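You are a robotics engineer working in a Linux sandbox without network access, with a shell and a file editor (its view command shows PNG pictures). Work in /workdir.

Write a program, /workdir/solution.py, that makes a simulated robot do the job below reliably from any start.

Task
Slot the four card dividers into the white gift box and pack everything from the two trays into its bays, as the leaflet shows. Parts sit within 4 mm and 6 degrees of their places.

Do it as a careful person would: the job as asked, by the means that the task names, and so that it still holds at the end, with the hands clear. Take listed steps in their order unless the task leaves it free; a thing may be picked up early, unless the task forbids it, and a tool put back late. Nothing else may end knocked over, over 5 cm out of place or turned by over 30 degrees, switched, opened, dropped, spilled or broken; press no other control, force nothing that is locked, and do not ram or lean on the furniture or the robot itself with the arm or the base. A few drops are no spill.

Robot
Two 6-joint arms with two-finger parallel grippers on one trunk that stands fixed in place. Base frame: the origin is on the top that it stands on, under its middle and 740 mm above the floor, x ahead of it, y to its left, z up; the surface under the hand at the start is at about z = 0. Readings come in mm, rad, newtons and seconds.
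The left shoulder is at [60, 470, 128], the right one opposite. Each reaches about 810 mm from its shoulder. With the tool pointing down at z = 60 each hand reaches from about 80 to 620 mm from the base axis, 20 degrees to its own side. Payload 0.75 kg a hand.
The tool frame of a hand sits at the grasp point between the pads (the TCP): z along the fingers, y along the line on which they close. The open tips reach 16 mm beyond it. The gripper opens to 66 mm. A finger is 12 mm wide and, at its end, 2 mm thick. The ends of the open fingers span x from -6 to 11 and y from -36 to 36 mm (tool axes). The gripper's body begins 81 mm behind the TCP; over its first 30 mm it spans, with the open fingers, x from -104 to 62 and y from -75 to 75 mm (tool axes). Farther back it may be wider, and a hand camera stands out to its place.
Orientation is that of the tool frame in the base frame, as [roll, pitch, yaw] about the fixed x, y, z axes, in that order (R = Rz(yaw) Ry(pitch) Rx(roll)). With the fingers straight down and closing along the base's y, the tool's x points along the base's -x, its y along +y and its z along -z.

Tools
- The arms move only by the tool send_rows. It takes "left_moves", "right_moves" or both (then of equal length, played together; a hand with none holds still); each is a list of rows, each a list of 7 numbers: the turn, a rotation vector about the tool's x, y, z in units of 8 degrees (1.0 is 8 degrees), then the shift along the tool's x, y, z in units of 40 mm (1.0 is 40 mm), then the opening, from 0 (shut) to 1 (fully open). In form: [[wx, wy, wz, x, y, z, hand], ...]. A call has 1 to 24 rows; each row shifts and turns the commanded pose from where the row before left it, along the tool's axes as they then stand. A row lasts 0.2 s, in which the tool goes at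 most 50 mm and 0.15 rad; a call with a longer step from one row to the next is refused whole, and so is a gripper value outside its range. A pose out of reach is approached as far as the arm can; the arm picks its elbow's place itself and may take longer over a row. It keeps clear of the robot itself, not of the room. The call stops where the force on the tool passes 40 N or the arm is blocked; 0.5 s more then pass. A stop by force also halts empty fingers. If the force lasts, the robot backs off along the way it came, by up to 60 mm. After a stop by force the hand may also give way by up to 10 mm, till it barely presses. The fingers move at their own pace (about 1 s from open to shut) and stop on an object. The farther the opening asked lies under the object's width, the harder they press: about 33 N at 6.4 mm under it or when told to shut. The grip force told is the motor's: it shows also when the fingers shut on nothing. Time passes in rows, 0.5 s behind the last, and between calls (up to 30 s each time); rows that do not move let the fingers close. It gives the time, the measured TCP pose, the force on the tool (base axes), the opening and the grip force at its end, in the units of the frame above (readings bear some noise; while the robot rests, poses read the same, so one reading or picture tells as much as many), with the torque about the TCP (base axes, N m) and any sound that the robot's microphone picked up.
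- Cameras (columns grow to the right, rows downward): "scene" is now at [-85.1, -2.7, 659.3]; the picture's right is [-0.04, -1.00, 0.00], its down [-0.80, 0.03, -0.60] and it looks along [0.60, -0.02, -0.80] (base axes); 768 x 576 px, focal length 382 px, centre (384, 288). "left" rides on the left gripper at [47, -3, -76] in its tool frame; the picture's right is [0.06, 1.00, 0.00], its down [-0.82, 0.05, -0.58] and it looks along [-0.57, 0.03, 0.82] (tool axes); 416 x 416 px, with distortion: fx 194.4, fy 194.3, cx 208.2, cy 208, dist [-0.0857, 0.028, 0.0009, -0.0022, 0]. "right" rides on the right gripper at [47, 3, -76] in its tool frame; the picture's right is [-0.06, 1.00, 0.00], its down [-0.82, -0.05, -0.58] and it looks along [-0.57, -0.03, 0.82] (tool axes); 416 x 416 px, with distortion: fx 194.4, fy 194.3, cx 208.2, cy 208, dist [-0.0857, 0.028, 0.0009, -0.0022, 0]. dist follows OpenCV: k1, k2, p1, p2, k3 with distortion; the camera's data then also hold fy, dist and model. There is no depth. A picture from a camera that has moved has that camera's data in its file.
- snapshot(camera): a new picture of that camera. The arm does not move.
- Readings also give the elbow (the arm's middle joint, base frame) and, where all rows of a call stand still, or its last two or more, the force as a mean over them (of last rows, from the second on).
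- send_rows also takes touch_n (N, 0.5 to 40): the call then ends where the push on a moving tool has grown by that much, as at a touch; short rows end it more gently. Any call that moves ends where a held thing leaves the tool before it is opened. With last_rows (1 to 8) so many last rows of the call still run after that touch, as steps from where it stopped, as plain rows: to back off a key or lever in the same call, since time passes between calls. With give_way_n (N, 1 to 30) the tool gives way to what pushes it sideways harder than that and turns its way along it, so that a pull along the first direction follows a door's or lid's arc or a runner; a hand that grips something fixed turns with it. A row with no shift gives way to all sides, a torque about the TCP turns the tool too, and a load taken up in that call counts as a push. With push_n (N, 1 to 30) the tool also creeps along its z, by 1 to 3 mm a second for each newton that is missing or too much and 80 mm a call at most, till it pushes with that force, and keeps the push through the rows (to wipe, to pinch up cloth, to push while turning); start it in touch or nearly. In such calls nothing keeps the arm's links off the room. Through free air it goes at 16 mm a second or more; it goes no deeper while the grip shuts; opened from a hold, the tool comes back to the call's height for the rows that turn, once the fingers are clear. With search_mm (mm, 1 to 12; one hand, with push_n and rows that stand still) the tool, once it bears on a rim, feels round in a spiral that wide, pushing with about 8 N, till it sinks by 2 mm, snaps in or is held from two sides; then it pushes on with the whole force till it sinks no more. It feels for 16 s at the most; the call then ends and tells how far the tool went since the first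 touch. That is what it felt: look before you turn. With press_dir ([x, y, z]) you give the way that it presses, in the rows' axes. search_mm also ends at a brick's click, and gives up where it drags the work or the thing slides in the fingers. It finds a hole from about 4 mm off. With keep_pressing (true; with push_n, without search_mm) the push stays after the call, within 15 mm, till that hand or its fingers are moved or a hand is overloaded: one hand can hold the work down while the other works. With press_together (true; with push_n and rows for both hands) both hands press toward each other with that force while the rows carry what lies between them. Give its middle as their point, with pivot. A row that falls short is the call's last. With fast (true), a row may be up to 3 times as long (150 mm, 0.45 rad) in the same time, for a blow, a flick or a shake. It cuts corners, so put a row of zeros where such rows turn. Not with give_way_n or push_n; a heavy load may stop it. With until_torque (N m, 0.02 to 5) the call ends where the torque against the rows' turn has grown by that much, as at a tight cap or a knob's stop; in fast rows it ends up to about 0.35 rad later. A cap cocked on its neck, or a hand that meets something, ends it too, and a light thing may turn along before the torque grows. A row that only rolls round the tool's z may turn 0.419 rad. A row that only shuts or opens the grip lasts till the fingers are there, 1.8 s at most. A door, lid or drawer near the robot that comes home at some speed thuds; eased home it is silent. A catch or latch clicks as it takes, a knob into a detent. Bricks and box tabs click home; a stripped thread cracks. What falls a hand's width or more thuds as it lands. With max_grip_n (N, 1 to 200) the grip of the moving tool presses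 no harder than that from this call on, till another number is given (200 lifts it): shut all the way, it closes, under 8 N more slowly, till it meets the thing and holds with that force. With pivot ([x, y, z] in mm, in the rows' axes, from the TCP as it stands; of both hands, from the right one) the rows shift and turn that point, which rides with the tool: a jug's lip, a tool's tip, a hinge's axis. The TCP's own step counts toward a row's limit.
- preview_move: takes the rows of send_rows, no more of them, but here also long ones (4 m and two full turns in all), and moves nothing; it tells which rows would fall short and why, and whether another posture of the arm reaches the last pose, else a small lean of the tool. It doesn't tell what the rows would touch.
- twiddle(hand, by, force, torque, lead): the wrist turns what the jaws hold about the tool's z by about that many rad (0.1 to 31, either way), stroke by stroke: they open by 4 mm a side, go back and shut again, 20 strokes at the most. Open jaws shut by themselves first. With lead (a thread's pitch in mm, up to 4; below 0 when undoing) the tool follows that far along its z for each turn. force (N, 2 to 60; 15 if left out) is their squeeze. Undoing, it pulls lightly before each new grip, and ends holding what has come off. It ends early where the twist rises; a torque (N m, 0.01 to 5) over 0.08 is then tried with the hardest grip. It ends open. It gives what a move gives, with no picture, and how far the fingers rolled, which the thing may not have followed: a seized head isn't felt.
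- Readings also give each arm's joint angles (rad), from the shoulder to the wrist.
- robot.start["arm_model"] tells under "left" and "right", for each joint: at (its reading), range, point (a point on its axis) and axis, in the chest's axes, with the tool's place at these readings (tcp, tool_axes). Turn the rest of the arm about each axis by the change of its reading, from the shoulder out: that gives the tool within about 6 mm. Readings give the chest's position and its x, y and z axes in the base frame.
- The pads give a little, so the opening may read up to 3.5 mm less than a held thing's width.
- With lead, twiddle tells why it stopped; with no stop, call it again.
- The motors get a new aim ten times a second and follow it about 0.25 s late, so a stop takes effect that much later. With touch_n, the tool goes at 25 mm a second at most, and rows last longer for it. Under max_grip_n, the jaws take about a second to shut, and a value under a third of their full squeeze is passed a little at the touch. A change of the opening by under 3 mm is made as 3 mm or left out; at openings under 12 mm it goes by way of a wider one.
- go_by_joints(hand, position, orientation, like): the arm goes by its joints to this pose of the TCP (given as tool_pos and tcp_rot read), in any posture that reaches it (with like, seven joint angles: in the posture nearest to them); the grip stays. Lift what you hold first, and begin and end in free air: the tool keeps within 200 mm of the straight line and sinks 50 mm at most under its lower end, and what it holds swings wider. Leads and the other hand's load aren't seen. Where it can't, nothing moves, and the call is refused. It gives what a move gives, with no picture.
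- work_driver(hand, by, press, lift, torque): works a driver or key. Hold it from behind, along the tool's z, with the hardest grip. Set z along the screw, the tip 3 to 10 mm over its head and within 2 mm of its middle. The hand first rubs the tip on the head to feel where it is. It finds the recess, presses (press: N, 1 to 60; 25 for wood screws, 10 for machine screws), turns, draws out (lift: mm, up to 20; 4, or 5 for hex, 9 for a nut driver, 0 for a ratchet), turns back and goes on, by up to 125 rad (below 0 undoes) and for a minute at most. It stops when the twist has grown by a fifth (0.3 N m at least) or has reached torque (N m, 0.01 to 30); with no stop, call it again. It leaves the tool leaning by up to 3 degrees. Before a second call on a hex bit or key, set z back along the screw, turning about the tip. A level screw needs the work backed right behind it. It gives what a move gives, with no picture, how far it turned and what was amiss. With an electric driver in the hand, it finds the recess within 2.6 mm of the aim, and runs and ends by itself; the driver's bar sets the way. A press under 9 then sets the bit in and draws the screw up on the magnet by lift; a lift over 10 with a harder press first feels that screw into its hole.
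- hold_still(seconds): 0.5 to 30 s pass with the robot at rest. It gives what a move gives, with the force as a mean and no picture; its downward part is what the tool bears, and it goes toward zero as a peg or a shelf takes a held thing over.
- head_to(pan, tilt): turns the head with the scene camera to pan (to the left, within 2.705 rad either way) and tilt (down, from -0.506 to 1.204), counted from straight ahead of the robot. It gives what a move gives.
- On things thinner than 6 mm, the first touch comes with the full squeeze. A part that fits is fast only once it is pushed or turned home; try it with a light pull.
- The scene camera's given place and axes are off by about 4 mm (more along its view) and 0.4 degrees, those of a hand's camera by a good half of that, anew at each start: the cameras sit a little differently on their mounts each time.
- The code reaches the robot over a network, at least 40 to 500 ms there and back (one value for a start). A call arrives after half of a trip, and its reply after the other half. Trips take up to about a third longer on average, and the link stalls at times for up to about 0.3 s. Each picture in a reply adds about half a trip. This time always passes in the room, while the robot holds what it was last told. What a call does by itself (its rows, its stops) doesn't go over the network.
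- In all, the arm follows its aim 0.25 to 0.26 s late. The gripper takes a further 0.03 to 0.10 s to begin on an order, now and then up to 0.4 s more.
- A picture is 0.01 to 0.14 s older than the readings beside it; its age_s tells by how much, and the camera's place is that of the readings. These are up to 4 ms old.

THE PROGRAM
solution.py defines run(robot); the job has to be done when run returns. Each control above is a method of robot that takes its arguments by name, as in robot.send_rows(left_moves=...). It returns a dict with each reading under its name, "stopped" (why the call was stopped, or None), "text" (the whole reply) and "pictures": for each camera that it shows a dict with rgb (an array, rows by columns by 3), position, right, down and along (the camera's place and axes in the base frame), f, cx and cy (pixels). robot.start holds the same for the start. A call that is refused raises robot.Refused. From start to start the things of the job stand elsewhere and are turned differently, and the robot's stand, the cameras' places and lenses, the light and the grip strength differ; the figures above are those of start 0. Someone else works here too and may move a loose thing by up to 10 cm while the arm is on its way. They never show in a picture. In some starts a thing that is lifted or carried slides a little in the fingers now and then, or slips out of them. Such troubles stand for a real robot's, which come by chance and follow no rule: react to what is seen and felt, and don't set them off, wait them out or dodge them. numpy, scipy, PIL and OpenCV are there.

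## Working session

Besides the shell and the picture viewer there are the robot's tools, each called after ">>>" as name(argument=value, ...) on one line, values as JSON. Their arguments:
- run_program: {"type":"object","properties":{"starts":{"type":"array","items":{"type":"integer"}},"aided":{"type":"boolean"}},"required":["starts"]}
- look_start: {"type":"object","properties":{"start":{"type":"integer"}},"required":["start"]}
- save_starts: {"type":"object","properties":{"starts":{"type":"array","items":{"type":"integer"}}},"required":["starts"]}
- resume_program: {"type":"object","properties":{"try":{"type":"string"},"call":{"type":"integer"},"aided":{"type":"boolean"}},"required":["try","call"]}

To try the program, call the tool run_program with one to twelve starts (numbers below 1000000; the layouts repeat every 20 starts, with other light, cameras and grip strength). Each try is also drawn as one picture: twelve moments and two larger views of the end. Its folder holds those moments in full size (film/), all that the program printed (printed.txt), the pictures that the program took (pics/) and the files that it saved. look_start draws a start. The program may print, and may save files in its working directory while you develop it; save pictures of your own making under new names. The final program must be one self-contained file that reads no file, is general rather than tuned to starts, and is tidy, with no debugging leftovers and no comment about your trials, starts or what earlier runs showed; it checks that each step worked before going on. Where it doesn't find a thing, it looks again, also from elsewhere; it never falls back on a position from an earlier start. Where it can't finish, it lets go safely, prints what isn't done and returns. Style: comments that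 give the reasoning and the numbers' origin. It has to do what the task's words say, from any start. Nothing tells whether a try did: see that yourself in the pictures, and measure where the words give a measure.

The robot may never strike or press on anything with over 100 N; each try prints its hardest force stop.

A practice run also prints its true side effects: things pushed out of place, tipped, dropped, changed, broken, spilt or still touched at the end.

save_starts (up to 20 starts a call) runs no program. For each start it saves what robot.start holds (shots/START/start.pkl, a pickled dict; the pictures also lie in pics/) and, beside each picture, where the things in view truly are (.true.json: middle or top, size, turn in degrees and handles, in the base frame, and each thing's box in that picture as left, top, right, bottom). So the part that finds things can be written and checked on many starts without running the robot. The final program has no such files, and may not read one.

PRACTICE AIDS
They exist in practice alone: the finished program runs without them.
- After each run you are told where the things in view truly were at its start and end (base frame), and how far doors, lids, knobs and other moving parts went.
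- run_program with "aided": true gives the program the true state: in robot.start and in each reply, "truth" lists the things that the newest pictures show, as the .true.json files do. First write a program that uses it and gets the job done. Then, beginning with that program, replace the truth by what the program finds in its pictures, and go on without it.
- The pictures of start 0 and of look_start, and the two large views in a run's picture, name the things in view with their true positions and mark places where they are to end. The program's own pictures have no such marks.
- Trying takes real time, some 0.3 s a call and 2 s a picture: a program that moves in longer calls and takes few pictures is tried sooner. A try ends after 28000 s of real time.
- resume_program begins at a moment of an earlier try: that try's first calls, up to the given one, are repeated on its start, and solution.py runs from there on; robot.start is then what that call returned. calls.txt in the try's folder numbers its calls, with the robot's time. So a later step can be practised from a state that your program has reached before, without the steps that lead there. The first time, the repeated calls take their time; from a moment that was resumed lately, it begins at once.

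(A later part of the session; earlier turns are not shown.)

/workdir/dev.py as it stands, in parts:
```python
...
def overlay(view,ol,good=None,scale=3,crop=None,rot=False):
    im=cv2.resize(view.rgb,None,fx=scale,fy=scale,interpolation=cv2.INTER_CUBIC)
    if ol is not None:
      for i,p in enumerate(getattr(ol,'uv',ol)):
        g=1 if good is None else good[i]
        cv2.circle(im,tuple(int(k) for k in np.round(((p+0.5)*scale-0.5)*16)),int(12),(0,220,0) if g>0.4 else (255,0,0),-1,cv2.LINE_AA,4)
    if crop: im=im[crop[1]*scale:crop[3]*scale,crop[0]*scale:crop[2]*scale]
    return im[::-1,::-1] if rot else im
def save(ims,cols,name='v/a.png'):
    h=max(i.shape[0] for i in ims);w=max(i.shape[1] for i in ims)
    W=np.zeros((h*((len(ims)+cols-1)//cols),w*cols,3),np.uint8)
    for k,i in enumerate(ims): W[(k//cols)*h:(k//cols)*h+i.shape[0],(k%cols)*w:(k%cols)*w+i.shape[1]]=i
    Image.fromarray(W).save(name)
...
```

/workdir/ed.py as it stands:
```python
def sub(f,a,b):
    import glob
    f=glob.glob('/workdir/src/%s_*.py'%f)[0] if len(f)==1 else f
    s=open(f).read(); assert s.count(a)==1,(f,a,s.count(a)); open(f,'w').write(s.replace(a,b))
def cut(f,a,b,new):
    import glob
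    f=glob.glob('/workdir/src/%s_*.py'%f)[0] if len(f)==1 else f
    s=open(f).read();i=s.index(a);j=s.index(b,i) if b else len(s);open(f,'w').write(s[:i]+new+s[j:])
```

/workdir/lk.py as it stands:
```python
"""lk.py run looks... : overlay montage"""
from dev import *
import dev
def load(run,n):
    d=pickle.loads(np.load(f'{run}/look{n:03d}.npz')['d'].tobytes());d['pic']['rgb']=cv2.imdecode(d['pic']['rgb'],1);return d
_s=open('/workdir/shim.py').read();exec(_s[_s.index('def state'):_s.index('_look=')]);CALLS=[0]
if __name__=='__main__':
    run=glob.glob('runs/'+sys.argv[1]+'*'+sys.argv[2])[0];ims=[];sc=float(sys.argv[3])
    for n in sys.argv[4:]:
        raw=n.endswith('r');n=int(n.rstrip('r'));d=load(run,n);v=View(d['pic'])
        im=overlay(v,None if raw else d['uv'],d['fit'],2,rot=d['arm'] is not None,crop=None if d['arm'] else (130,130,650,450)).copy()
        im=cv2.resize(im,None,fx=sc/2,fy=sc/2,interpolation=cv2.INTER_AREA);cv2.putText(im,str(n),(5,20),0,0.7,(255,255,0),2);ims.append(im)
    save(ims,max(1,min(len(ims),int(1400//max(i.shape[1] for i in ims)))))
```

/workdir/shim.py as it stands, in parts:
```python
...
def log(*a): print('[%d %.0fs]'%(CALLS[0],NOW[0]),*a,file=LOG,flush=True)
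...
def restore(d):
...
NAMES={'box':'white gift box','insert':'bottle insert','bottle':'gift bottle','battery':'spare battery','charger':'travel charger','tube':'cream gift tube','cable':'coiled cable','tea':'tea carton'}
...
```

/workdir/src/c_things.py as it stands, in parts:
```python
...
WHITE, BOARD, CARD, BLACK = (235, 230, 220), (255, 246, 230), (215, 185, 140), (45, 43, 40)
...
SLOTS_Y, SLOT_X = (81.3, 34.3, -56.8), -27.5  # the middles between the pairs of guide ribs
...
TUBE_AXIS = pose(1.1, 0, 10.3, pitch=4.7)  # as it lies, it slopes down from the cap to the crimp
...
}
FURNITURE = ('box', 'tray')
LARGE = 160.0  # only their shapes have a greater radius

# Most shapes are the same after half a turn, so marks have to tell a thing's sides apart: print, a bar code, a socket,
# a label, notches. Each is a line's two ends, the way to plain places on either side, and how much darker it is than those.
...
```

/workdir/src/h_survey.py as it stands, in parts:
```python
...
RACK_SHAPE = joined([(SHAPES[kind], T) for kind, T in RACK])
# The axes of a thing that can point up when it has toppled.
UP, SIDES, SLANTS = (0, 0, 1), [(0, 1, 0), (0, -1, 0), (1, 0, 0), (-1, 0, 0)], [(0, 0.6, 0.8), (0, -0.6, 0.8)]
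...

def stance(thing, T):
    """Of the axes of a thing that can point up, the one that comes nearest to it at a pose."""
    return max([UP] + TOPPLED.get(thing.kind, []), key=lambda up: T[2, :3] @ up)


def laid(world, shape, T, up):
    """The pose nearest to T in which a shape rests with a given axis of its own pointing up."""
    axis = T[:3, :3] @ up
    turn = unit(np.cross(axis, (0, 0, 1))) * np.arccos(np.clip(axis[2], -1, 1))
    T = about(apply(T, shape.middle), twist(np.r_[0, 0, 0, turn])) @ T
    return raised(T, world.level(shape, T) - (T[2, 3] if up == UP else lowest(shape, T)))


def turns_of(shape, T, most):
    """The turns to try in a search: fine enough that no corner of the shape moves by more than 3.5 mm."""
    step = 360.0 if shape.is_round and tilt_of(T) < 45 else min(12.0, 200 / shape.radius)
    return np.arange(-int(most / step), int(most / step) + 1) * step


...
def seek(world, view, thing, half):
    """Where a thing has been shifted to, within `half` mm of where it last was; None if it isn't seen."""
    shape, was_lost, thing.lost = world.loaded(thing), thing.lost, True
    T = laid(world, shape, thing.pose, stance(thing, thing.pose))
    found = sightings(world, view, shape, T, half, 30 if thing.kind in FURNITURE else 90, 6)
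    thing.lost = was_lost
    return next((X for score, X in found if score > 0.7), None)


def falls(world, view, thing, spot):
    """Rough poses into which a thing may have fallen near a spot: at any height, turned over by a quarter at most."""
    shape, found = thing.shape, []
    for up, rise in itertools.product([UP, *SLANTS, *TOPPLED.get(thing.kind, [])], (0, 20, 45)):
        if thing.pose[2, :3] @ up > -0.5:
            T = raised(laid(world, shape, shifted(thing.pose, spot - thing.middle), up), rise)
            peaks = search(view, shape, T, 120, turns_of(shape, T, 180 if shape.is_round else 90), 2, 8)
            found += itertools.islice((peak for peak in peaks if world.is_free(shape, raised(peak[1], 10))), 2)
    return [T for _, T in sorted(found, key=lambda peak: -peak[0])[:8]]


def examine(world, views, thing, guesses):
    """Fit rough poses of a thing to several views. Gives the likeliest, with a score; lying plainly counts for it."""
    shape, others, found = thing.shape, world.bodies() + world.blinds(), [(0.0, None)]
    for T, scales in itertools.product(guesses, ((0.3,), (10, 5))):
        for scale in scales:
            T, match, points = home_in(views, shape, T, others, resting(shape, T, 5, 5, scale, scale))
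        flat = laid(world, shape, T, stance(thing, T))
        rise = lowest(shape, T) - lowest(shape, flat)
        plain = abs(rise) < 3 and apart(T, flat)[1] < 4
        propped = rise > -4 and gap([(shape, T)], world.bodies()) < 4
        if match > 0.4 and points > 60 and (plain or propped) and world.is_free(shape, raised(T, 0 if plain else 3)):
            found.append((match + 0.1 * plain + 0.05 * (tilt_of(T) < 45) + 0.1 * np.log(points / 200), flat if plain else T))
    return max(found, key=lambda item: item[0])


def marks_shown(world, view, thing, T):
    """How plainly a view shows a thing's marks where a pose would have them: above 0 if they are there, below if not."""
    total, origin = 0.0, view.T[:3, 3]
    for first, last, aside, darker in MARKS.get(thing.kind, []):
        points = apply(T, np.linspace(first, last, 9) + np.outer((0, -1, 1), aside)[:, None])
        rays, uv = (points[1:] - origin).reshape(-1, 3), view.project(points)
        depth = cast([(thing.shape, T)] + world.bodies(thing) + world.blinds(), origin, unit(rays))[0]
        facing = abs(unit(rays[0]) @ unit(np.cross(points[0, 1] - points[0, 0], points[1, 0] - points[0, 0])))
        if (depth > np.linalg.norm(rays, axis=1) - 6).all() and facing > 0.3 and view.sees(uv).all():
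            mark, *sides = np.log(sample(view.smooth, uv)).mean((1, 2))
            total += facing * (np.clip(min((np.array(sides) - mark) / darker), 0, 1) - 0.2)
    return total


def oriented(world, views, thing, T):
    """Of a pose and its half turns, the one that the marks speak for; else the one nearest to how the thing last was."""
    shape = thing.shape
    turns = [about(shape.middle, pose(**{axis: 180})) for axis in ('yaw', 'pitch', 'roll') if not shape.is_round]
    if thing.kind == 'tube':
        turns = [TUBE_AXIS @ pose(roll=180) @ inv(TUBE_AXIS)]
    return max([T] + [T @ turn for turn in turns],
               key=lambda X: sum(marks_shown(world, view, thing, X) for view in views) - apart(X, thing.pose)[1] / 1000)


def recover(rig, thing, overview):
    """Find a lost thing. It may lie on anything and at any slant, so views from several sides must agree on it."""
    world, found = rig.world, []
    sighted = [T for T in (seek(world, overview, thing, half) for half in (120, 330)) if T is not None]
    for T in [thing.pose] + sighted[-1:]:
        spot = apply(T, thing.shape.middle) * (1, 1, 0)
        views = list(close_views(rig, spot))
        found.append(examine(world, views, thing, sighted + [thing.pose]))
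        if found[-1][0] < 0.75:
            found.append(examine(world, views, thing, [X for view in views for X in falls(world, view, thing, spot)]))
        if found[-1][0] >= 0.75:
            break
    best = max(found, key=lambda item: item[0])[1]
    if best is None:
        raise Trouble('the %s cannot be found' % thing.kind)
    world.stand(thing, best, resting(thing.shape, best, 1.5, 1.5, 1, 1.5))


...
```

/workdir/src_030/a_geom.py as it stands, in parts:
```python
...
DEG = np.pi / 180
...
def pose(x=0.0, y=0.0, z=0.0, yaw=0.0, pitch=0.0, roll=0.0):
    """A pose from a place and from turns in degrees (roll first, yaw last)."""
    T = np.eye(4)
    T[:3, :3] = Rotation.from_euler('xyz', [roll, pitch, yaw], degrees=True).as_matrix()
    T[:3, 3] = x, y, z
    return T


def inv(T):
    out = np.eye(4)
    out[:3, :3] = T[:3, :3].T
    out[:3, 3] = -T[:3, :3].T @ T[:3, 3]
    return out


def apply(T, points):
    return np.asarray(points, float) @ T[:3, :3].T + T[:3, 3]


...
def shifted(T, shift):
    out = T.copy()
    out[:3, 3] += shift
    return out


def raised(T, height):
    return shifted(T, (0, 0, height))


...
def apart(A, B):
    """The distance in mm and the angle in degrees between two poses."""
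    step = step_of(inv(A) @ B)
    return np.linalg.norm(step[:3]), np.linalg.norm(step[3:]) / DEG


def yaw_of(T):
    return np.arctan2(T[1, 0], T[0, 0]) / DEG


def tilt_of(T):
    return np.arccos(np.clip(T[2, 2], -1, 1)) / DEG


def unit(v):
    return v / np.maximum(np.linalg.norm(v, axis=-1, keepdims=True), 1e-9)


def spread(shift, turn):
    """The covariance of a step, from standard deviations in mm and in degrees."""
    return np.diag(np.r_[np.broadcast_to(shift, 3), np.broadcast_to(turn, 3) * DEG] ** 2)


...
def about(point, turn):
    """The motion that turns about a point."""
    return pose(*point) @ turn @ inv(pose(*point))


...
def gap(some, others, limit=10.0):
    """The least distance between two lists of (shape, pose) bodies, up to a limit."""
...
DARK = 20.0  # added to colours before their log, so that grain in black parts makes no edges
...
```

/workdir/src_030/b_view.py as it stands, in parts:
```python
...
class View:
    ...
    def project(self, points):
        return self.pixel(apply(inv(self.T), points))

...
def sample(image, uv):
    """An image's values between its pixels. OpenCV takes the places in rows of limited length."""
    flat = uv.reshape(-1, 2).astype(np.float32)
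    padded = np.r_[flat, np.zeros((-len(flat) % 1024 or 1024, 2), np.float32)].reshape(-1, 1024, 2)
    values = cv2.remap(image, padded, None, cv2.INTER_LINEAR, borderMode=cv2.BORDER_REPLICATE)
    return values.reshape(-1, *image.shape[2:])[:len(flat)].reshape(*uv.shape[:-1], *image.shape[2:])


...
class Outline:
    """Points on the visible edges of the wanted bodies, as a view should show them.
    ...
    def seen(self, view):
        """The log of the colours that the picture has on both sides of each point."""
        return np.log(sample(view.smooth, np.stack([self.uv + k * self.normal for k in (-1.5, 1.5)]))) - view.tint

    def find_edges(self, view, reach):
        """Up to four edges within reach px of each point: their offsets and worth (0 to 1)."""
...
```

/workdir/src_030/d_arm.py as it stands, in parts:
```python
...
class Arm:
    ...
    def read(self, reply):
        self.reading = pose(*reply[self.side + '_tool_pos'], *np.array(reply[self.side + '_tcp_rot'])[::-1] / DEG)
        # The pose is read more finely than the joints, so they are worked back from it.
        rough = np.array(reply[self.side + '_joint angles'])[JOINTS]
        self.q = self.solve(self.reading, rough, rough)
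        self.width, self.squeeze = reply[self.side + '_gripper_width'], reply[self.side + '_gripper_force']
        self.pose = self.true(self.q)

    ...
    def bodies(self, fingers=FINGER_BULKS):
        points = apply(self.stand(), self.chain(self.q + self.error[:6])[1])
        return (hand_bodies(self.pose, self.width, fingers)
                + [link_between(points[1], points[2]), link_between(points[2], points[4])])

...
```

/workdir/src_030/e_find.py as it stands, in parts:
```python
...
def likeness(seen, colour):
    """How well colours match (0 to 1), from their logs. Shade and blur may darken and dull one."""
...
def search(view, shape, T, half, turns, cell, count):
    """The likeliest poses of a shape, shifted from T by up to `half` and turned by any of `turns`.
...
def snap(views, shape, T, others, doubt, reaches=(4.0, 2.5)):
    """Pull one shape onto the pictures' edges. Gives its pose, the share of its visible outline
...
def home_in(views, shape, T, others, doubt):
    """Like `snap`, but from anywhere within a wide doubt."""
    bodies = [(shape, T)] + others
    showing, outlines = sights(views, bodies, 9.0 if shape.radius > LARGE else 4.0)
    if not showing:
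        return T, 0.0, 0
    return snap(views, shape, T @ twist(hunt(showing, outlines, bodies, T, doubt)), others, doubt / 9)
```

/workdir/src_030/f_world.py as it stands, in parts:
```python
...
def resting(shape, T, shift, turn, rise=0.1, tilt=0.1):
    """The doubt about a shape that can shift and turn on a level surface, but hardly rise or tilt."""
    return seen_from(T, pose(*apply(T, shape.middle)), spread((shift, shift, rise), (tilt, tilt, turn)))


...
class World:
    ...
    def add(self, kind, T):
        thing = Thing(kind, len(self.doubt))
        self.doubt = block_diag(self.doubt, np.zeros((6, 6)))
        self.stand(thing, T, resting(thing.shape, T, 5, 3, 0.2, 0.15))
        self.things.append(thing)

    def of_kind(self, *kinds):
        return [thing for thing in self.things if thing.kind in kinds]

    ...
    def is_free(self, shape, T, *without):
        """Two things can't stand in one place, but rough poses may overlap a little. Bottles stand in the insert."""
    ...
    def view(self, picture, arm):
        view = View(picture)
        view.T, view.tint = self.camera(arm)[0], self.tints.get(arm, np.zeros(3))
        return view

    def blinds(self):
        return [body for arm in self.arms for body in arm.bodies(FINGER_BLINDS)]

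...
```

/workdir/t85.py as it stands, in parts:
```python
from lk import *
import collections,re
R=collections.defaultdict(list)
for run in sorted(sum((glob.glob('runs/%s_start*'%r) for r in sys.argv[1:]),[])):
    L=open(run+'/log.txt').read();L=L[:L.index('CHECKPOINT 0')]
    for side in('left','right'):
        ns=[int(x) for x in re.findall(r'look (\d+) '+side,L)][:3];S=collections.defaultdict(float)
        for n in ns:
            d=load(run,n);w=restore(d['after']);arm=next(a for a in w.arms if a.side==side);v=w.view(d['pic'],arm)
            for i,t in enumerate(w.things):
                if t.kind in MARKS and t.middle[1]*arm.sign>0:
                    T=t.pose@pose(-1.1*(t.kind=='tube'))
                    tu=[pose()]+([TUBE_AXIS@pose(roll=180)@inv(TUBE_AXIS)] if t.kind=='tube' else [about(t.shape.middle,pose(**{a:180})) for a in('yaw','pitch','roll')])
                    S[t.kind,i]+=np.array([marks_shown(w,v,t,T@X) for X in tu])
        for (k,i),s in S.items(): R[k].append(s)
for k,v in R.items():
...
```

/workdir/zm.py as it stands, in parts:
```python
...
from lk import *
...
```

```bash
cd /workdir && export OMP_NUM_THREADS=1 OPENBLAS_NUM_THREADS=1; python3 - <<'EOF'
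from ed import *
cut('c',"# Most shapes are the same after",None,'''# Most shapes are the same after half a turn, so marks have to tell a thing's sides apart. A mark is a line with plain
# places on either side, than which it is darker by a share. Its lack counts against a pose, unless glare can hide it.
Mark = collections.namedtuple('Mark', 'first last aside darker lack', defaults=(0.3, 0.2))
CARTON_PRINT = [Mark((-12, y, 16.5), (12, y, 16.5), (40, 1, 0)) for y in (1.5, -5.3)]
MARKS = {
    'short divider': [Mark((SLOT_X, 0, 21), (SLOT_X, 0, 33), (8, 0, 0))],                  # the notch
    'long divider': [Mark((0, y, 3), (0, y, 15), (0, 8, 0)) for y in SLOTS_Y],             # the slits
    'tube': [Mark((-9, -4, 20), (-9, 4, 20), (-8, 0, 0.5))],                               # the bar code
    'charger': [Mark((-24, -3, 9), (-24, 3, 9), (0, 11, 0)),                               # the socket
                *(Mark((6, y, 24), (18, y, 24), (0, 4, 0), 0.1, 0) for y in (-6.3, 6.3))],  # the folded pins
    'dental kit': CARTON_PRINT, 'comb': CARTON_PRINT, 'cotton buds': CARTON_PRINT,
    'tea': [Mark((-13, y, 30), (13, y, 30), (0, 11.5, 0)) for y in (1.3, -5.3)],           # the print
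    'battery': [Mark((0, -14, 15), (0, -14, 50), (45, 0, 0), -0.4)],                       # the label
}
''')
cut('h',"    for first, last, aside, darker in MARKS","        rays, uv",'''    for mark in MARKS.get(thing.kind, []):
        points = apply(T, np.linspace(mark.first, mark.last, 9) + np.outer((0, -1, 1), mark.aside)[:, None])
''')
cut('h',"            mark, *sides =","    return total",'''            light = np.log(sample(view.smooth, uv)).mean((1, 2))
            total += facing * (np.clip(min((light[1:] - light[0]) / mark.darker), 0, 1) - mark.lack)
''')
EOF
timeout 500 python3 t85.py 027 030; for f in runs/02[5-9]*/log.txt runs/030*/log.txt; do grep -H -E "RECOVERED|cannot be found" $f | head -3| cut -c6-170; done
```

```text
charger        44 mean [3.41 0.04 0.   0.  ] margin pct [1.56 1.8  3.29 3.68]
long divider   22 mean [ 0.51 -0.1  -0.74 -0.71] margin pct [-0.06  0.13  0.33  0.67]
short divider  66 mean [ 0.3  -0.22 -0.18 -0.15] margin pct [-0.06 -0.02  0.17  0.35]
battery        44 mean [0.3  0.   0.33 0.  ] margin pct [-0.26 -0.24 -0.02 -0.01]
cotton buds    21 mean [1.63 0.67 0.   0.  ] margin pct [0.64 0.64 0.75 0.83]
dental kit     22 mean [1.05 0.59 0.   0.  ] margin pct [-0.12  0.04  0.13  0.18]
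comb           22 mean [2.01 0.94 0.   0.  ] margin pct [0.7  0.7  0.96 1.1 ]
tube           44 mean [1.52 0.  ] margin pct [1.11 1.18 1.23 1.57]
tea            22 mean [ 2.25 -0.24  0.    0.  ] margin pct [1.71 1.84 2.04 2.3 ]
026_start0/log.txt:[61 109s] RECOVERED battery 19 s [282.6 341.2  36. ] yaw 0 tilt 0 TRUE [-11.9 373.3  35.8] yaw -12 tilt 0 est [-13.3 373.1  35.8]
026_start0/log.txt:[250 406s] RECOVERED bottle 13 s [ 255.4 -383.4   46. ] yaw 1 tilt 0 TRUE [-196.4 -327.3   45.7] yaw -9 tilt 0 est [-196.9 -328.7   45.7]
026_start1/log.txt:[61 111s] RECOVERED towel 12 s [ 303.  -210.5   19.7] yaw 3 tilt 16 
026_start1/log.txt:[173 284s] RECOVERED battery 19 s [283.4 304.7  36. ] yaw -2 tilt 0 TRUE [-70.6 348.8  36.8] yaw 0 tilt 0 est [-70.3 349.3  36.8]
026_start1/log.txt:[271 452s] RECOVERED tea 14 s [ 328.6 -357.7   19. ] yaw 89 tilt 0 TRUE [  -3.7 -310.3   19. ] yaw -89 tilt 0 est [  -3.4 -311.4   19. ]
026_start2/log.txt:[62 120s] RECOVERED insert 27 s [255.1 169.1  19. ] yaw 3 tilt 0 TRUE [-66.3 210.2  18.6] yaw 2 tilt 0 est [-66.7 210.1  18.7]
026_start2/log.txt:[177 330s] RECOVERED bottle 14 s [ 263.3 -418.9   18. ] yaw -1 tilt 90 TRUE [ -61.6 -376.9   17.8] yaw 88 tilt 90 est [ -59.9 -378.1   17.8]
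026_start2/log.txt:[315 606s] RECOVERED charger 9 s [315.2 164.4  34. ] yaw 3 tilt 1 TRUE [ -8.3 204.   34.2] yaw 2 tilt 0 est [ -8.4 204.7  34.2]
026_start3/log.txt:[62 111s] RECOVERED short divider 21 s [444.9 265.1  24.2] yaw -92 tilt 28 TRUE [ 65.4 347.7  22.1] yaw -86 tilt 0 est [ 74.4 349.3  24.4]
026_start3/log.txt:[130 245s] RECOVERED tube 8 s [ 407.9 -226.7   13.8] yaw -5 tilt 31 TRUE [  82.9 -143.9   15.8] yaw 0 tilt 30 est [  83.8 -143.9   14.6]
026_start3/log.txt:[198 419s] RECOVERED cable 11 s [333.8 137.5  20.7] yaw 69 tilt 19 TRUE [-23.6 211.7  19.8] yaw 76 tilt 163 est [-23.6 211.5  20.5]
026_start4/log.txt:[61 112s] RECOVERED long divider 37 s [474.8 267.6  22.7] yaw -0 tilt 13 TRUE [ 80.7 314.   22. ] yaw 4 tilt 4 est [ 84.1 315.6  22.7]
026_start4/log.txt:[145 268s] RECOVERED dental kit 8 s [ 425.4 -350.3   12.3] yaw -5 tilt 0 
026_start4/log.txt:[268 485s] RECOVERED comb 7 s [ 438.9 -276.2   19.4] yaw 169 tilt 37 
026_start5/log.txt:[62 120s] RECOVERED battery 19 s [294.  192.6  44.5] yaw 3 tilt 89 TRUE [-35.1 236.5  44. ] yaw -80 tilt 89 est [-34.7 236.9  44.5]
026_start5/log.txt:[95 258s] TROUBLE the battery cannot be found
026_start5/log.txt:[111 321s] TROUBLE the battery cannot be found
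027_start28/log.txt:[611 1207s] RECOVERED insert 3 s [ 91.7 -47.   15. ] yaw -1 tilt 0 TRUE [-222.9   -6.4   13.9] yaw 0 tilt 0 est [-223.1   -5.2   14. ]
027_start28/log.txt:[777 1576s] RECOVERED cotton buds 21 s [ 268.7 -190.    57.7] yaw -1 tilt 0 
027_start28/log.txt:[811 1701s] RECOVERED cotton buds 20 s [ 418.5 -482.6   12.7] yaw -2 tilt 3 
030_start25/log.txt:[699 1223s] RECOVERED cotton buds 2 s [ 410.8 -453.6   12.2] yaw -3 tilt 0 
030_start31/log.txt:[478 811s] RECOVERED charger 2 s [253.   69.4  12. ] yaw -87 tilt 0 
030_start32/log.txt:[511 824s] RECOVERED charger 2 s [316.4 243.3  16. ] yaw -1 tilt 0 TRUE [-16.6 291.6  15.6] yaw 4 tilt 0 est [-15.3 291.9  15.6]
030_start35/log.txt:[415 671s] RECOVERED tube 3 s [ 394.5 -270.8   19.1] yaw 22 tilt 20 TRUE [  70.2 -189.5   10.2] yaw 20 tilt 156 est [  69.2 -193.3   19.3]
030_start36/log.txt:[398 685s] TROUBLE the tube cannot be found
030_start36/log.txt:[408 720s] TROUBLE the tube cannot be found
030_start36/log.txt:[418 757s] TROUBLE the tube cannot be found
030_start37/log.txt:[301 558s] RECOVERED long divider 134 s [538.   19.5   1.5] yaw 174 tilt 90 TRUE [-18.7 -13.   54. ] yaw -52 tilt 95 est [254.8  59.8   1. ]
030_start38/log.txt:[420 780s] RECOVERED tube 3 s [ 431.5 -282.8   17.8] yaw -15 tilt 0 TRUE [  90.6 -206.5   17.9] yaw -16 tilt 2 est [  92.  -207.4   17.7]
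```

```bash
cd /workdir && export OMP_NUM_THREADS=1 OPENBLAS_NUM_THREADS=1; cat > e61.py <<'EOF'
from ed import *
sub('c',"(0, -14, 15), (0, -14, 50)","(0, -14, 15), (0, -14, 49)")
sub('h',"abs(unit(rays[0]) @","abs(unit(rays.mean(0)) @")
cut('h',"# The axes of a thing that can point up when","def stance",'''# The axes of a thing that can point up when it has toppled. A tube can stand on its cap, or lie on its face.
UP, SLANTS = (0, 0, 1), [(0, 0.6, 0.8), (0, -0.6, 0.8)]
FACES = [(0, 1, 0), (0, -1, 0), (1, 0, 0), (-1, 0, 0), (0, 0, -1)]
TUBE_OVER = TUBE_AXIS @ pose(roll=180) @ inv(TUBE_AXIS)
TOPPLED = {**dict.fromkeys(('battery', 'tea', 'charger', *CARTONS), FACES), 'insert': FACES[:4], 'bottle': FACES[:1],
           'short divider': FACES[:2], 'long divider': FACES[2:4], 'tube': [tuple(TUBE_AXIS[:3, 0]), tuple(TUBE_OVER[2, :3])]}


''')
sub('h',"[TUBE_AXIS @ pose(roll=180) @ inv(TUBE_AXIS)]","[TUBE_OVER]")
sub('c',"FURNITURE = ('box', 'tray')\n","DIVIDERS, CARTONS = ('short divider', 'long divider'), ('dental kit', 'comb', 'cotton buds')\nFURNITURE = ('box', 'tray')\n")
sub('c',"CARTON_PRINT = [Mark((-12, y, 16.5), (12, y, 16.5), (40, 1, 0)) for y in (1.5, -5.3)]\n","")
sub('c',"    'dental kit': CARTON_PRINT, 'comb': CARTON_PRINT, 'cotton buds': CARTON_PRINT,\n","")
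sub('c',"    'battery': [Mark(","    **dict.fromkeys(CARTONS, [Mark((-12, y, 16.5), (12, y, 16.5), (40, 1, 0)) for y in (1.5, -5.3)]),\n    'battery': [Mark(")
sub('h',"unit(np.cross(axis, (0, 0, 1)))","unit(np.cross(axis, (0, 1e-6, 1)))")
sub('h','''def turns_of(shape, T, most):
    """The turns to try in a search: fine enough that no corner of the shape moves by more than 3.5 mm."""
''','''def widest_turn(thing):
    """Only a tube and a bottle have two different ends, and a whole tray is never turned far."""
    return 180 if thing.kind in ('tube', 'bottle') else 30 if thing.kind in FURNITURE else 90


def turns_of(shape, T, most):
    """The turns to try in a search: fine enough that no corner of the shape moves by more than 3.5 mm."""
''')
sub('h',"half, 30 if thing.kind in FURNITURE else 90, 6)","half, widest_turn(thing), 6)")
cut('h',"def falls(","def examine",'''def falls(world, view, thing, spot):
    """Rough poses into which a thing may have fallen near a spot, at any height. Opposite faces look alike."""
    shape, found = thing.shape, []
    for up, rise in itertools.product([UP, *SLANTS, *TOPPLED.get(thing.kind, [])], (0, 20, 45)):
        if sum(up) > 0:
            T = raised(laid(world, shape, shifted(thing.pose, spot - thing.middle), up), rise)
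            peaks = search(view, shape, T, 120, turns_of(shape, T, widest_turn(thing)), 2, 8)
            found += itertools.islice((peak for peak in peaks if world.is_free(shape, raised(peak[1], 10))), 2)
    return [T for _, T in sorted(found, key=lambda peak: -peak[0])[:8]]


''')
sub('h','''    return max(found, key=lambda item: item[0])


def marks_shown''','''    score, T = max(found, key=lambda item: item[0])
    return score, T if T is None else oriented(world, views, thing, T)


def marks_shown''')
# put examine after oriented
import glob
f=glob.glob('src/h_*')[0];s=open(f).read();i=s.index('def examine');j=s.index('def marks_shown');k=s.index('def recover')
open(f,'w').write(s[:i]+s[j:k]+s[i:j]+s[k:])
EOF
python3 e61.py; cat > t86.py <<'EOF'
"""t86.py run... : replay the recoveries"""
from lk import *
import re
RN={v:k for k,v in NAMES.items()}
def cases(run):
    L=open(run+'/log.txt').read().split('\n');seen=set()
    for i,l in enumerate(L):
        m=re.search(r'RECOVERED ([a-z ]+) \d|TROUBLE the ([a-z ]+) cannot be found',l)
        if not m: continue
        kind=m[1] or m[2];j=max(k for k in range(i) if ' scene fit' in L[k]);tk=sum('== take' in x or '== ease' in x for x in L[:i])
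        if (kind,tk) in seen: continue
        seen.add((kind,tk));ns=[int(x) for x in re.findall(r'look (\d+) ',' '.join(L[j:i]))];yield kind,ns
def setup(run,kind,ns):
    ds=[load(run,n) for n in ns[1:4]];views=[]
    for d in ds:
        w=restore(d['after']);views.append(w.view(d['pic'],next(a for a in w.arms if a.side==d['arm'])))
    t=[t for t in w.of_kind(kind) if t.lost][0];tr=[]
    for d in ds+[load(run,ns[0])]:
        x=d['truth'] or [];tr+=[q for q in (x['things'] if isinstance(x,dict) else x) if q['name']==RN.get(kind) and all(np.linalg.norm(o.middle-q['centre'])>8 for o in w.of_kind(kind) if o is not t)]
    return w,views,t,tr and tr[0]
def show(t,T): return None if T is None else '%s yaw %.0f tilt %.0f'%(apply(T,t.shape.middle).round(),yaw_of(T),tilt_of(T))
if __name__=='__main__':
  for run in sum((sorted(glob.glob('runs/%s'%r)) for r in sys.argv[1:]),[]):
    for kind,ns in cases(run):
        w,views,t,tr=setup(run,kind,ns);t0=time.time();spot=t.middle*(1,1,0)
        a=examine(w,views,t,[t.pose]);b=examine(w,views,t,[X for v in views for X in falls(w,v,t,spot)])
        print(run[5:],ns[1],kind,'%.0fs'%(time.time()-t0),'first %.2f'%a[0],'| %.2f'%b[0],show(t,b[1]),'| true',tr and (tr['centre'],tr['yaw']+90*(kind!='short divider'),tr['tilt']),flush=True)
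EOF
(timeout 560 python3 t86.py '026_start[0-4]' > o1.txt &  timeout 560 python3 t86.py 026_start5 '027*' '030*' > o2.txt; wait); cat o1.txt o2.txt
```

```text
026_start0 21 battery 24s first 1.03 | 1.02 [283. 341.  36.] yaw 0 tilt 0 | true ([285.0, 341.0, 36.0], 0.0, 0)
026_start0 76 bottle 24s first 0.90 | 0.92 [ 255. -383.   46.] yaw 17 tilt 0 | true ([256.0, -383.0, 46.0], 3.0, 0)
026_start1 21 towel 31s first 0.84 | 0.84 [ 303. -210.   20.] yaw 3 tilt 17 | true []
026_start1 56 battery 29s first 0.97 | 0.97 [283. 305.  36.] yaw -2 tilt 0 | true ([283.0, 302.0, 36.0], -2.0, 0)
026_start1 83 tea 21s first 0.96 | 0.96 [ 329. -358.   19.] yaw 89 tilt 0 | true ([328.0, -359.0, 19.0], 89.0, 0)
026_start2 21 insert 45s first 1.18 | 1.18 [255. 169.  19.] yaw 3 tilt 0 | true ([256.0, 168.0, 19.0], 3.0, 0)
026_start2 54 bottle 27s first 0.00 | 0.98 [ 263. -419.   18.] yaw -1 tilt 90 | true ([262.0, -419.0, 18.0], 89.0, 90)
026_start2 92 charger 16s first 0.00 | 0.98 [315. 164.  34.] yaw 3 tilt 2 | true ([314.0, 162.0, 34.0], 3.0, 0)
026_start3 21 short divider 40s first 0.93 | 1.01 [446. 266.  25.] yaw -92 tilt 32 | true ([372.0, 270.0, 22.0], -92.0, 3)
026_start3 41 tube 35s first 0.84 | 0.85 [ 408. -227.   14.] yaw -5 tilt 31 | true ([408.0, -224.0, 15.0], -6.0, 30)
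026_start3 61 cable 39s first 0.85 | 0.85 [334. 138.  21.] yaw 69 tilt 19 | true ([335.0, 140.0, 20.0], 71.0, 163)
026_start4 21 long divider 89s first 1.19 | 1.17 [471. 267.  22.] yaw -0 tilt 0 | true ([471.0, 265.0, 22.0], 0.0, 4)
026_start4 51 dental kit 30s first 1.16 | 1.16 [ 425. -350.   12.] yaw -5 tilt 180 | true []
026_start4 79 comb 30s first 0.00 | 1.02 [ 439. -276.   19.] yaw 169 tilt 37 | true []
026_start4 86 comb 29s first 0.00 | 0.79 [ 428. -266.   18.] yaw 168 tilt 90 | true []
026_start4 102 comb 29s first 0.00 | 0.00 None | true []
026_start5 22 battery 27s first 0.00 | 0.89 [294. 193.  45.] yaw 3 tilt 89 | true ([297.0, 193.0, 44.0], -80.0, 89)
026_start5 30 battery 28s first 0.00 | 0.00 None | true ([298.0, 216.0, 34.0], -1.0, 50)
026_start5 111 towel 27s first 0.85 | 0.90 [ 311. -141.   13.] yaw -3 tilt 0 | true []
026_start5 164 charger 10s first 0.00 | 0.61 [330. 301.  16.] yaw -93 tilt 0 | true ([326.0, 292.0, 16.0], 176.0, 180)
027_start28 206 insert 39s first 0.00 | 1.15 [ 92. -47.  15.] yaw -1 tilt 0 | true ([96.0, -44.0, 15.0], 0.0, 0)
027_start28 251 cotton buds 27s first 0.00 | 0.43 [236. -94.  67.] yaw 84 tilt 32 | true []
027_start28 259 cotton buds 23s first 0.00 | 0.00 None | true []
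030_start25 228 cotton buds 32s first 1.14 | 1.14 [ 411. -454.   12.] yaw -3 tilt 0 | true []
030_start31 158 charger 14s first 0.00 | 1.04 [253.  69.  12.] yaw -87 tilt 0 | true []
030_start32 167 charger 11s first 0.00 | 1.04 [316. 243.  16.] yaw -1 tilt 0 | true ([317.0, 242.0, 16.0], 0.0, 0)
030_start35 143 tube 34s first 0.00 | 0.93 [ 393. -269.   13.] yaw 25 tilt 158 | true ([393.0, -268.0, 10.0], 203.0, 156)
030_start36 136 tube 36s first 0.00 | 0.93 [ 401. -234.   12.] yaw 152 tilt 159 | true ([405.0, -234.0, 10.0], -25.0, 159)
030_start36 165 tube 33s first 0.00 | 0.00 None | true ([405.0, -234.0, 10.0], -25.0, 159)
030_start36 174 tube 32s first 0.00 | 0.00 None | true ([405.0, -234.0, 10.0], -25.0, 159)
030_start37 97 long divider 87s first 0.00 | 0.00 None | true ([269.0, -65.0, 54.0], -50.0, 95)
030_start38 143 tube 32s first 0.00 | 1.09 [ 431. -283.   18.] yaw -15 tilt 0 | true ([428.0, -284.0, 18.0], -15.0, 2)
```

```bash
cd /workdir && export OMP_NUM_THREADS=1 OPENBLAS_NUM_THREADS=1; rm -f v/a.png; python3 zm.py 4 330 026s4:51:425,-350,12:55 026s4:52:425,-350,12:55 026s4:53:425,-350,12:55 030s31:158:253,69,12:40 030s37:97 030s37:98 030s37:99 026s3:22
```

```text
(no output)
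```

View /workdir/v/a.png

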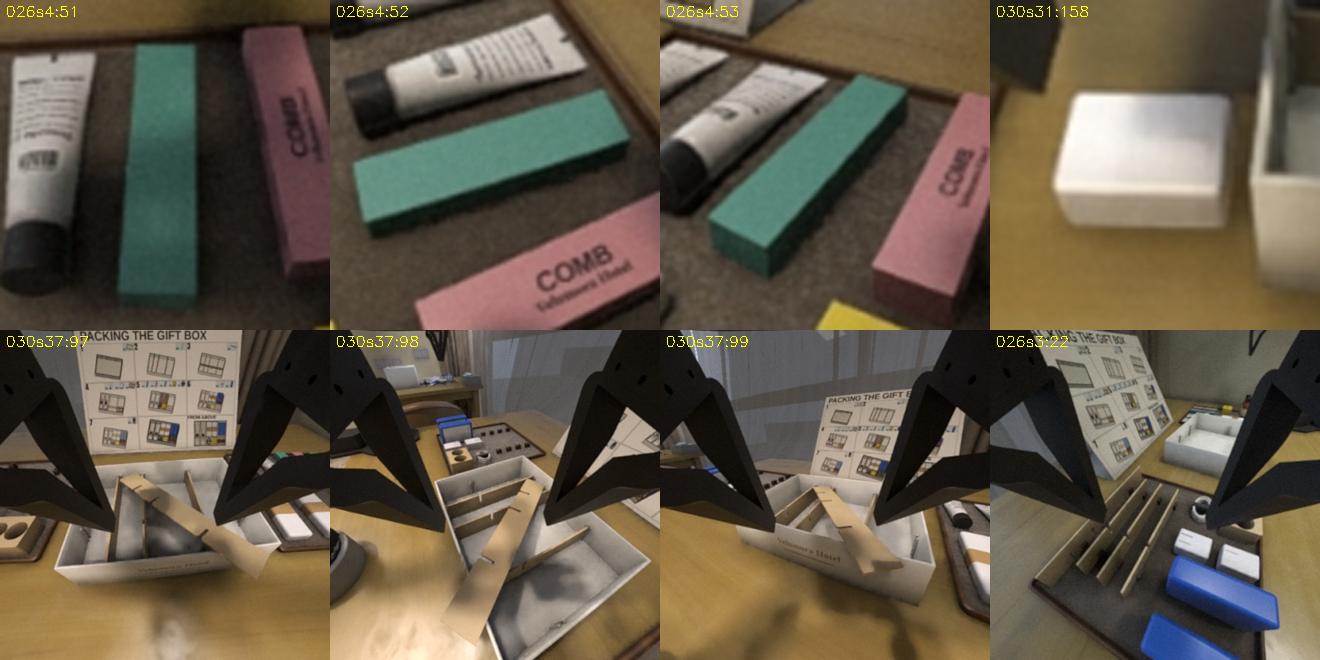

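```bash
cd /workdir && export OMP_NUM_THREADS=1 OPENBLAS_NUM_THREADS=1; grep -A400 "RECOVERED charger" runs/030_start31/log.txt | grep "follow charg" | head -2; cat > t87.py <<'EOF'
from t86 import *
run='runs/030_start37';kind,ns=next(cases(run));w,views,t,tr=setup(run,kind,ns);print(tr,t.middle)
sh=t.shape;others=w.bodies()+w.blinds()
T=pose(*tr['centre'],-50)@pose(roll=-7)@pose(pitch=-90)@inv(pose(*sh.middle))
for sc in (10,5):
    T,m,p=home_in(views,sh,T,others,resting(sh,T,5,5,sc,sc));print(show(t,T),m,p,gap([(sh,T)],w.bodies()),w.is_free(sh,raised(T,3)))
spot=t.middle*(1,1,0)
for v in views:
  for up in (UP,(1,0,0)):
    X=raised(laid(w,sh,shifted(t.pose,spot-t.middle),up),45)
    print([('%.2f'%s,show(t,P),w.is_free(sh,raised(P,10))) for s,P in search(v,sh,X,120,turns_of(sh,X,90),2,3)])
EOF
timeout 300 python3 t87.py
```

```text
[480 830s]  follow charg 0.88/61 on 1.00 
[486 837s]  follow charg 0.68/68 on 1.00 
{'name': 'long divider', 'centre': [269.0, -65.0, 54.0], 'size': [252.0, 3.0, 36.0], 'yaw': -140.0, 'tilt': 95, 'foot_top_z': [38.0, 70.0]} [248.97 -52.36 121.85]
[269. -67.  54.] yaw 10 tilt 86 0.52919582809447 1085 -0.20880072914297898 True
[269. -67.  54.] yaw 10 tilt 87 0.5288783669568072 1083 -0.2305824984521223 True
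[('0.31', '[359.  66.  67.] yaw -64 tilt 0', False), ('0.28', '[343.  58.  67.] yaw -64 tilt 0', False), ('0.28', '[331.  52.  67.] yaw -64 tilt 0', False)]
[('0.17', '[ 365. -162.   51.] yaw 150 tilt 90', False), ('0.17', '[ 293. -122.   51.] yaw 150 tilt 90', False), ('0.17', '[ 335. -146.   51.] yaw 150 tilt 90', False)]
[('0.32', '[ 229. -166.   67.] yaw -34 tilt 0', True), ('0.30', '[183.  52.  67.] yaw 5 tilt 0', True), ('0.29', '[297. -70.  67.] yaw -51 tilt 0', False)]
[('0.20', '[363.  -6.  51.] yaw 40 tilt 90', False), ('0.19', '[ 225. -156.   51.] yaw 55 tilt 90', True), ('0.18', '[ 229. -150.   51.] yaw 55 tilt 90', True)]
[('0.20', '[ 345. -120.   67.] yaw -89 tilt 0', False), ('0.20', '[ 363. -120.   67.] yaw -89 tilt 0', False), ('0.20', '[ 357. -120.   67.] yaw -89 tilt 0', False)]
[('0.15', '[329. -10.  51.] yaw 44 tilt 90', False), ('0.13', '[ 273. -170.   51.] yaw 141 tilt 90', True), ('0.12', '[197. -68.  51.] yaw 103 tilt 90', True)]
```

```bash
cd /workdir && export OMP_NUM_THREADS=1 OPENBLAS_NUM_THREADS=1; cat > s2.py <<'EOF'
def search(view, shape, T, half, turns, cell, count):
    n, pad = int(half / cell), int((1.3 * shape.radius + 12) / cell)
    grid = np.arange(-n - pad, n + pad + 1) * cell
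    middle = apply(T, shape.middle)
    plane = np.stack(np.meshgrid(grid + middle[0], grid + middle[1], [0.0], indexing='ij'), -1)[:, :, 0]

    @functools.lru_cache(None)
    def colours(height):
        return (np.log(sample(view.smooth, view.project(plane + (0, 0, height)))) - view.tint).astype(np.float32)

    @functools.lru_cache(None)
    def alike(height, colour):
        return likeness(colours(height), np.float32(colour))

    @functools.lru_cache(200)
    def border(height, colour, inward):
        inside, outside = colours(height), np.roll(colours(height), inward, (0, 1))
        edge = np.minimum(np.linalg.norm(inside - outside, axis=2) / EDGE, 1)
        return MIX * alike(height, colour) * edge + (1 - MIX) * (alike(height, colour) - np.roll(alike(height, colour), inward, (0, 1)))

    best, best_turn = np.zeros((2 * n + 1,) * 2, np.float32), np.zeros((2 * n + 1,) * 2)
    for turn in turns:
        body = [(shape, about(middle, pose(yaw=turn)) @ T)]
        spacing = shape.radius * view.f[0] / np.linalg.norm(view.T[:3, 3] - middle) / 9
        outline = Outline(view, body, [0], spacing)
        points = outline.points(body)
        points[:, 2] = np.round(points[:, 2] / (3 * cell)) * 3 * cell
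        uv = view.project(points)
        to_plane = np.linalg.inv(np.stack([view.project(points + axis) - uv for axis in np.eye(3)[:2]], 2))
        sides = [points[:, :2] - middle[:2] + np.einsum('nij,nj->ni', to_plane, outline.uv - uv + k * outline.normal)
                 for k in (-K, K)]
        sides = np.clip(np.round(np.array(sides) / cell).astype(int) + pad, 0, 2 * pad)
        total, full = np.zeros_like(best), 1e-6
        for side, i in zip(*np.nonzero(outline.owners == 0)):
            colour, (a, b) = outline.colours[side, i], sides[side, i]
            total += border(points[i, 2], tuple(colour.round(1)), tuple(sides[side, i] - sides[1 - side, i]))[a:a + 2 * n + 1, b:b + 2 * n + 1]
            full += 1 if outline.owners[1 - side, i] else 1 - likeness(outline.colours[1 - side, i], colour)
        best_turn[total / full > best] = turn
        best = np.maximum(best, total / full)
    peaks = np.argwhere((best == cv2.dilate(best, np.ones((5, 5)))) & (best > 0))
    peaks = peaks[np.argsort(-best[peaks[:, 0], peaks[:, 1]])[:count]]
    return [(best[i, j], pose((i - n) * cell, (j - n) * cell) @ about(middle, pose(yaw=best_turn[i, j])) @ T)
            for i, j in peaks]
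EOF
cat > t87.py <<'EOF'
from t86 import *
exec(open('s2.py').read())
run='runs/030_start37';kind,ns=next(cases(run));w,views,t,tr=setup(run,kind,ns)
sh=t.shape;others=w.bodies()+w.blinds()
T=pose(*tr['centre'],-50)@pose(roll=-7)@pose(pitch=-90)@inv(pose(*sh.middle))
for sc in (10,5): T,m,p=home_in(views,sh,T,others,resting(sh,T,5,5,sc,sc))
T=oriented(w,views,t,T);T,m,p=snap(views,sh,T,others,spread(2,2));print(m,p)
save([overlay(v,o,np.abs(o.find_edges(v,1.5)[1]).max(1),2,(90,20,330,260),True) for v in views for o in [Outline(v,[(sh,T)]+others,[0])]],3)
spot=t.middle*(1,1,0)
for MIX,EDGE,K in((0.5,0.4,1.4),(1,0.4,1.4),(1,0.4,2.5)):
 for v in views:
  for up in (UP,(1,0,0)):
    X=raised(laid(w,sh,shifted(t.pose,spot-t.middle),up),45);t0=time.time()
    print(['%.2f %s %.0f'%(s,apply(P,sh.middle)[:2].round(),np.arctan(P[1,1]/P[0,1])/DEG) for s,P in search(v,sh,X,120,turns_of(sh,X,90),2,3)],'%.1f'%(time.time()-t0))
EOF
rm -f v/a.png; timeout 300 python3 t87.py
```

```text
0.6364470168905404 961
['0.68 [359.  66.] 26', '0.63 [331.  52.] 26', '0.53 [ 339. -166.] -30'] 1.3
['0.44 [263. -76.] 44', '0.44 [271. -68.] 44', '0.41 [309. -32.] 44'] 0.9
['0.65 [185.  26.] -85', '0.65 [183.  52.] -85', '0.61 [181.  68.] -85'] 1.3
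['0.36 [199.  54.] -84', '0.35 [199.  64.] -84', '0.35 [201.  40.] -84'] 0.8
['0.44 [251.  66.] 53', '0.44 [247.  60.] 53', '0.40 [ 359. -118.] 3'] 1.7
['0.40 [183. -94.] -87', '0.39 [183. -74.] -89', '0.39 [ 183. -106.] -87'] 1.2
['1.06 [359.  66.] 26', '1.02 [347.  60.] 26', '0.99 [331.  52.] 26'] 1.3
['0.75 [271. -68.] 44', '0.74 [263. -76.] 44', '0.71 [309. -32.] 44'] 0.9
['1.02 [185.  26.] -85', '1.00 [183.  52.] -85', '1.00 [183.  44.] -85'] 1.3
['0.55 [205.  34.] -83', '0.55 [201.  40.] -81', '0.55 [199.  68.] -84'] 0.8
['0.73 [251.  66.] 53', '0.68 [ 169. -156.] -77', '0.67 [ 165. -142.] -77'] 1.6
['0.75 [183. -96.] -87', '0.73 [ 183. -106.] -87', '0.70 [ 183. -114.] -87'] 1.2
['1.06 [361.  64.] 25', '1.02 [341.  54.] 25', '1.01 [335.  52.] 25'] 1.7
['0.83 [269. -70.] 44', '0.81 [301. -38.] 45', '0.80 [283. -56.] 44'] 1.2
['1.07 [321. -54.] 37', '1.06 [315. -58.] 37', '1.06 [327. -48.] 37'] 2.0
['0.66 [203.  34.] -81', '0.64 [203.  20.] -86', '0.62 [207.   4.] -81'] 1.2
['0.85 [ 171. -146.] -77', '0.83 [ 173. -156.] -78', '0.81 [ 175. -172.] -75'] 2.6
['0.93 [ 187. -102.] -84', '0.91 [187. -90.] -84', '0.90 [185. -66.] -84'] 2.4
```

View /workdir/v/a.png

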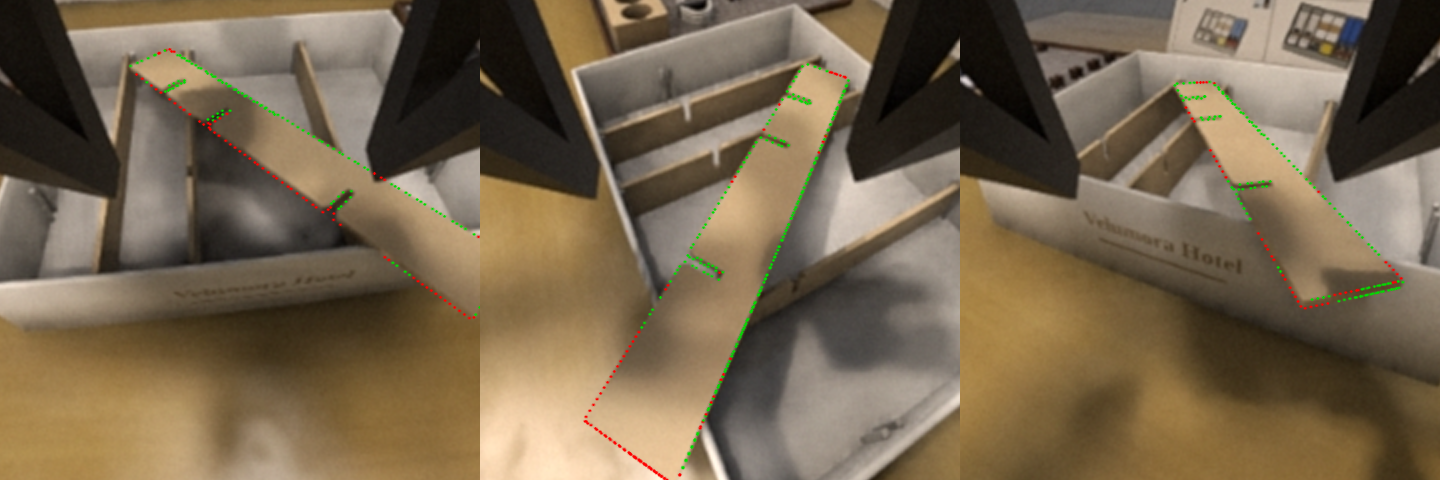

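```bash
cd /workdir && export OMP_NUM_THREADS=1 OPENBLAS_NUM_THREADS=1; cat > t88.py <<'EOF'
from t86 import *
run='runs/030_start37';kind,ns=next(cases(run));w,views,t,tr=setup(run,kind,ns)
d=load(run,ns[0]);views=[restore(d['after']).view(d['pic'],None)]+views
ims=[[],[]]
for v in views:
    L=np.log(cv2.GaussianBlur(v.smooth,(0,0),0.8))-v.tint;c=np.log(np.array(CARD)+DARK);h=c-c.mean()
    L2=np.log(np.maximum(cv2.GaussianBlur(v.smooth,(0,0),0.8)-DARK,5))-v.tint*1.1;c2=np.log(np.array(CARD));h2=c2-c2.mean()
    viv=(L2-L2.mean(2,keepdims=True))@h2/(h2@h2)
    m=cv2.applyColorMap(np.clip(viv/2*255,0,255).astype(np.uint8),cv2.COLORMAP_JET)[...,::-1]
    for k,x in enumerate((v.rgb,m)): ims[k].append(cv2.resize(x[::-1,::-1] if v.dist.any() else x[160:490,240:570],(330,330)))
save(ims[0]+ims[1],4)
EOF
rm -f v/a.png; timeout 300 python3 t88.py
```

```text
(no output)
```

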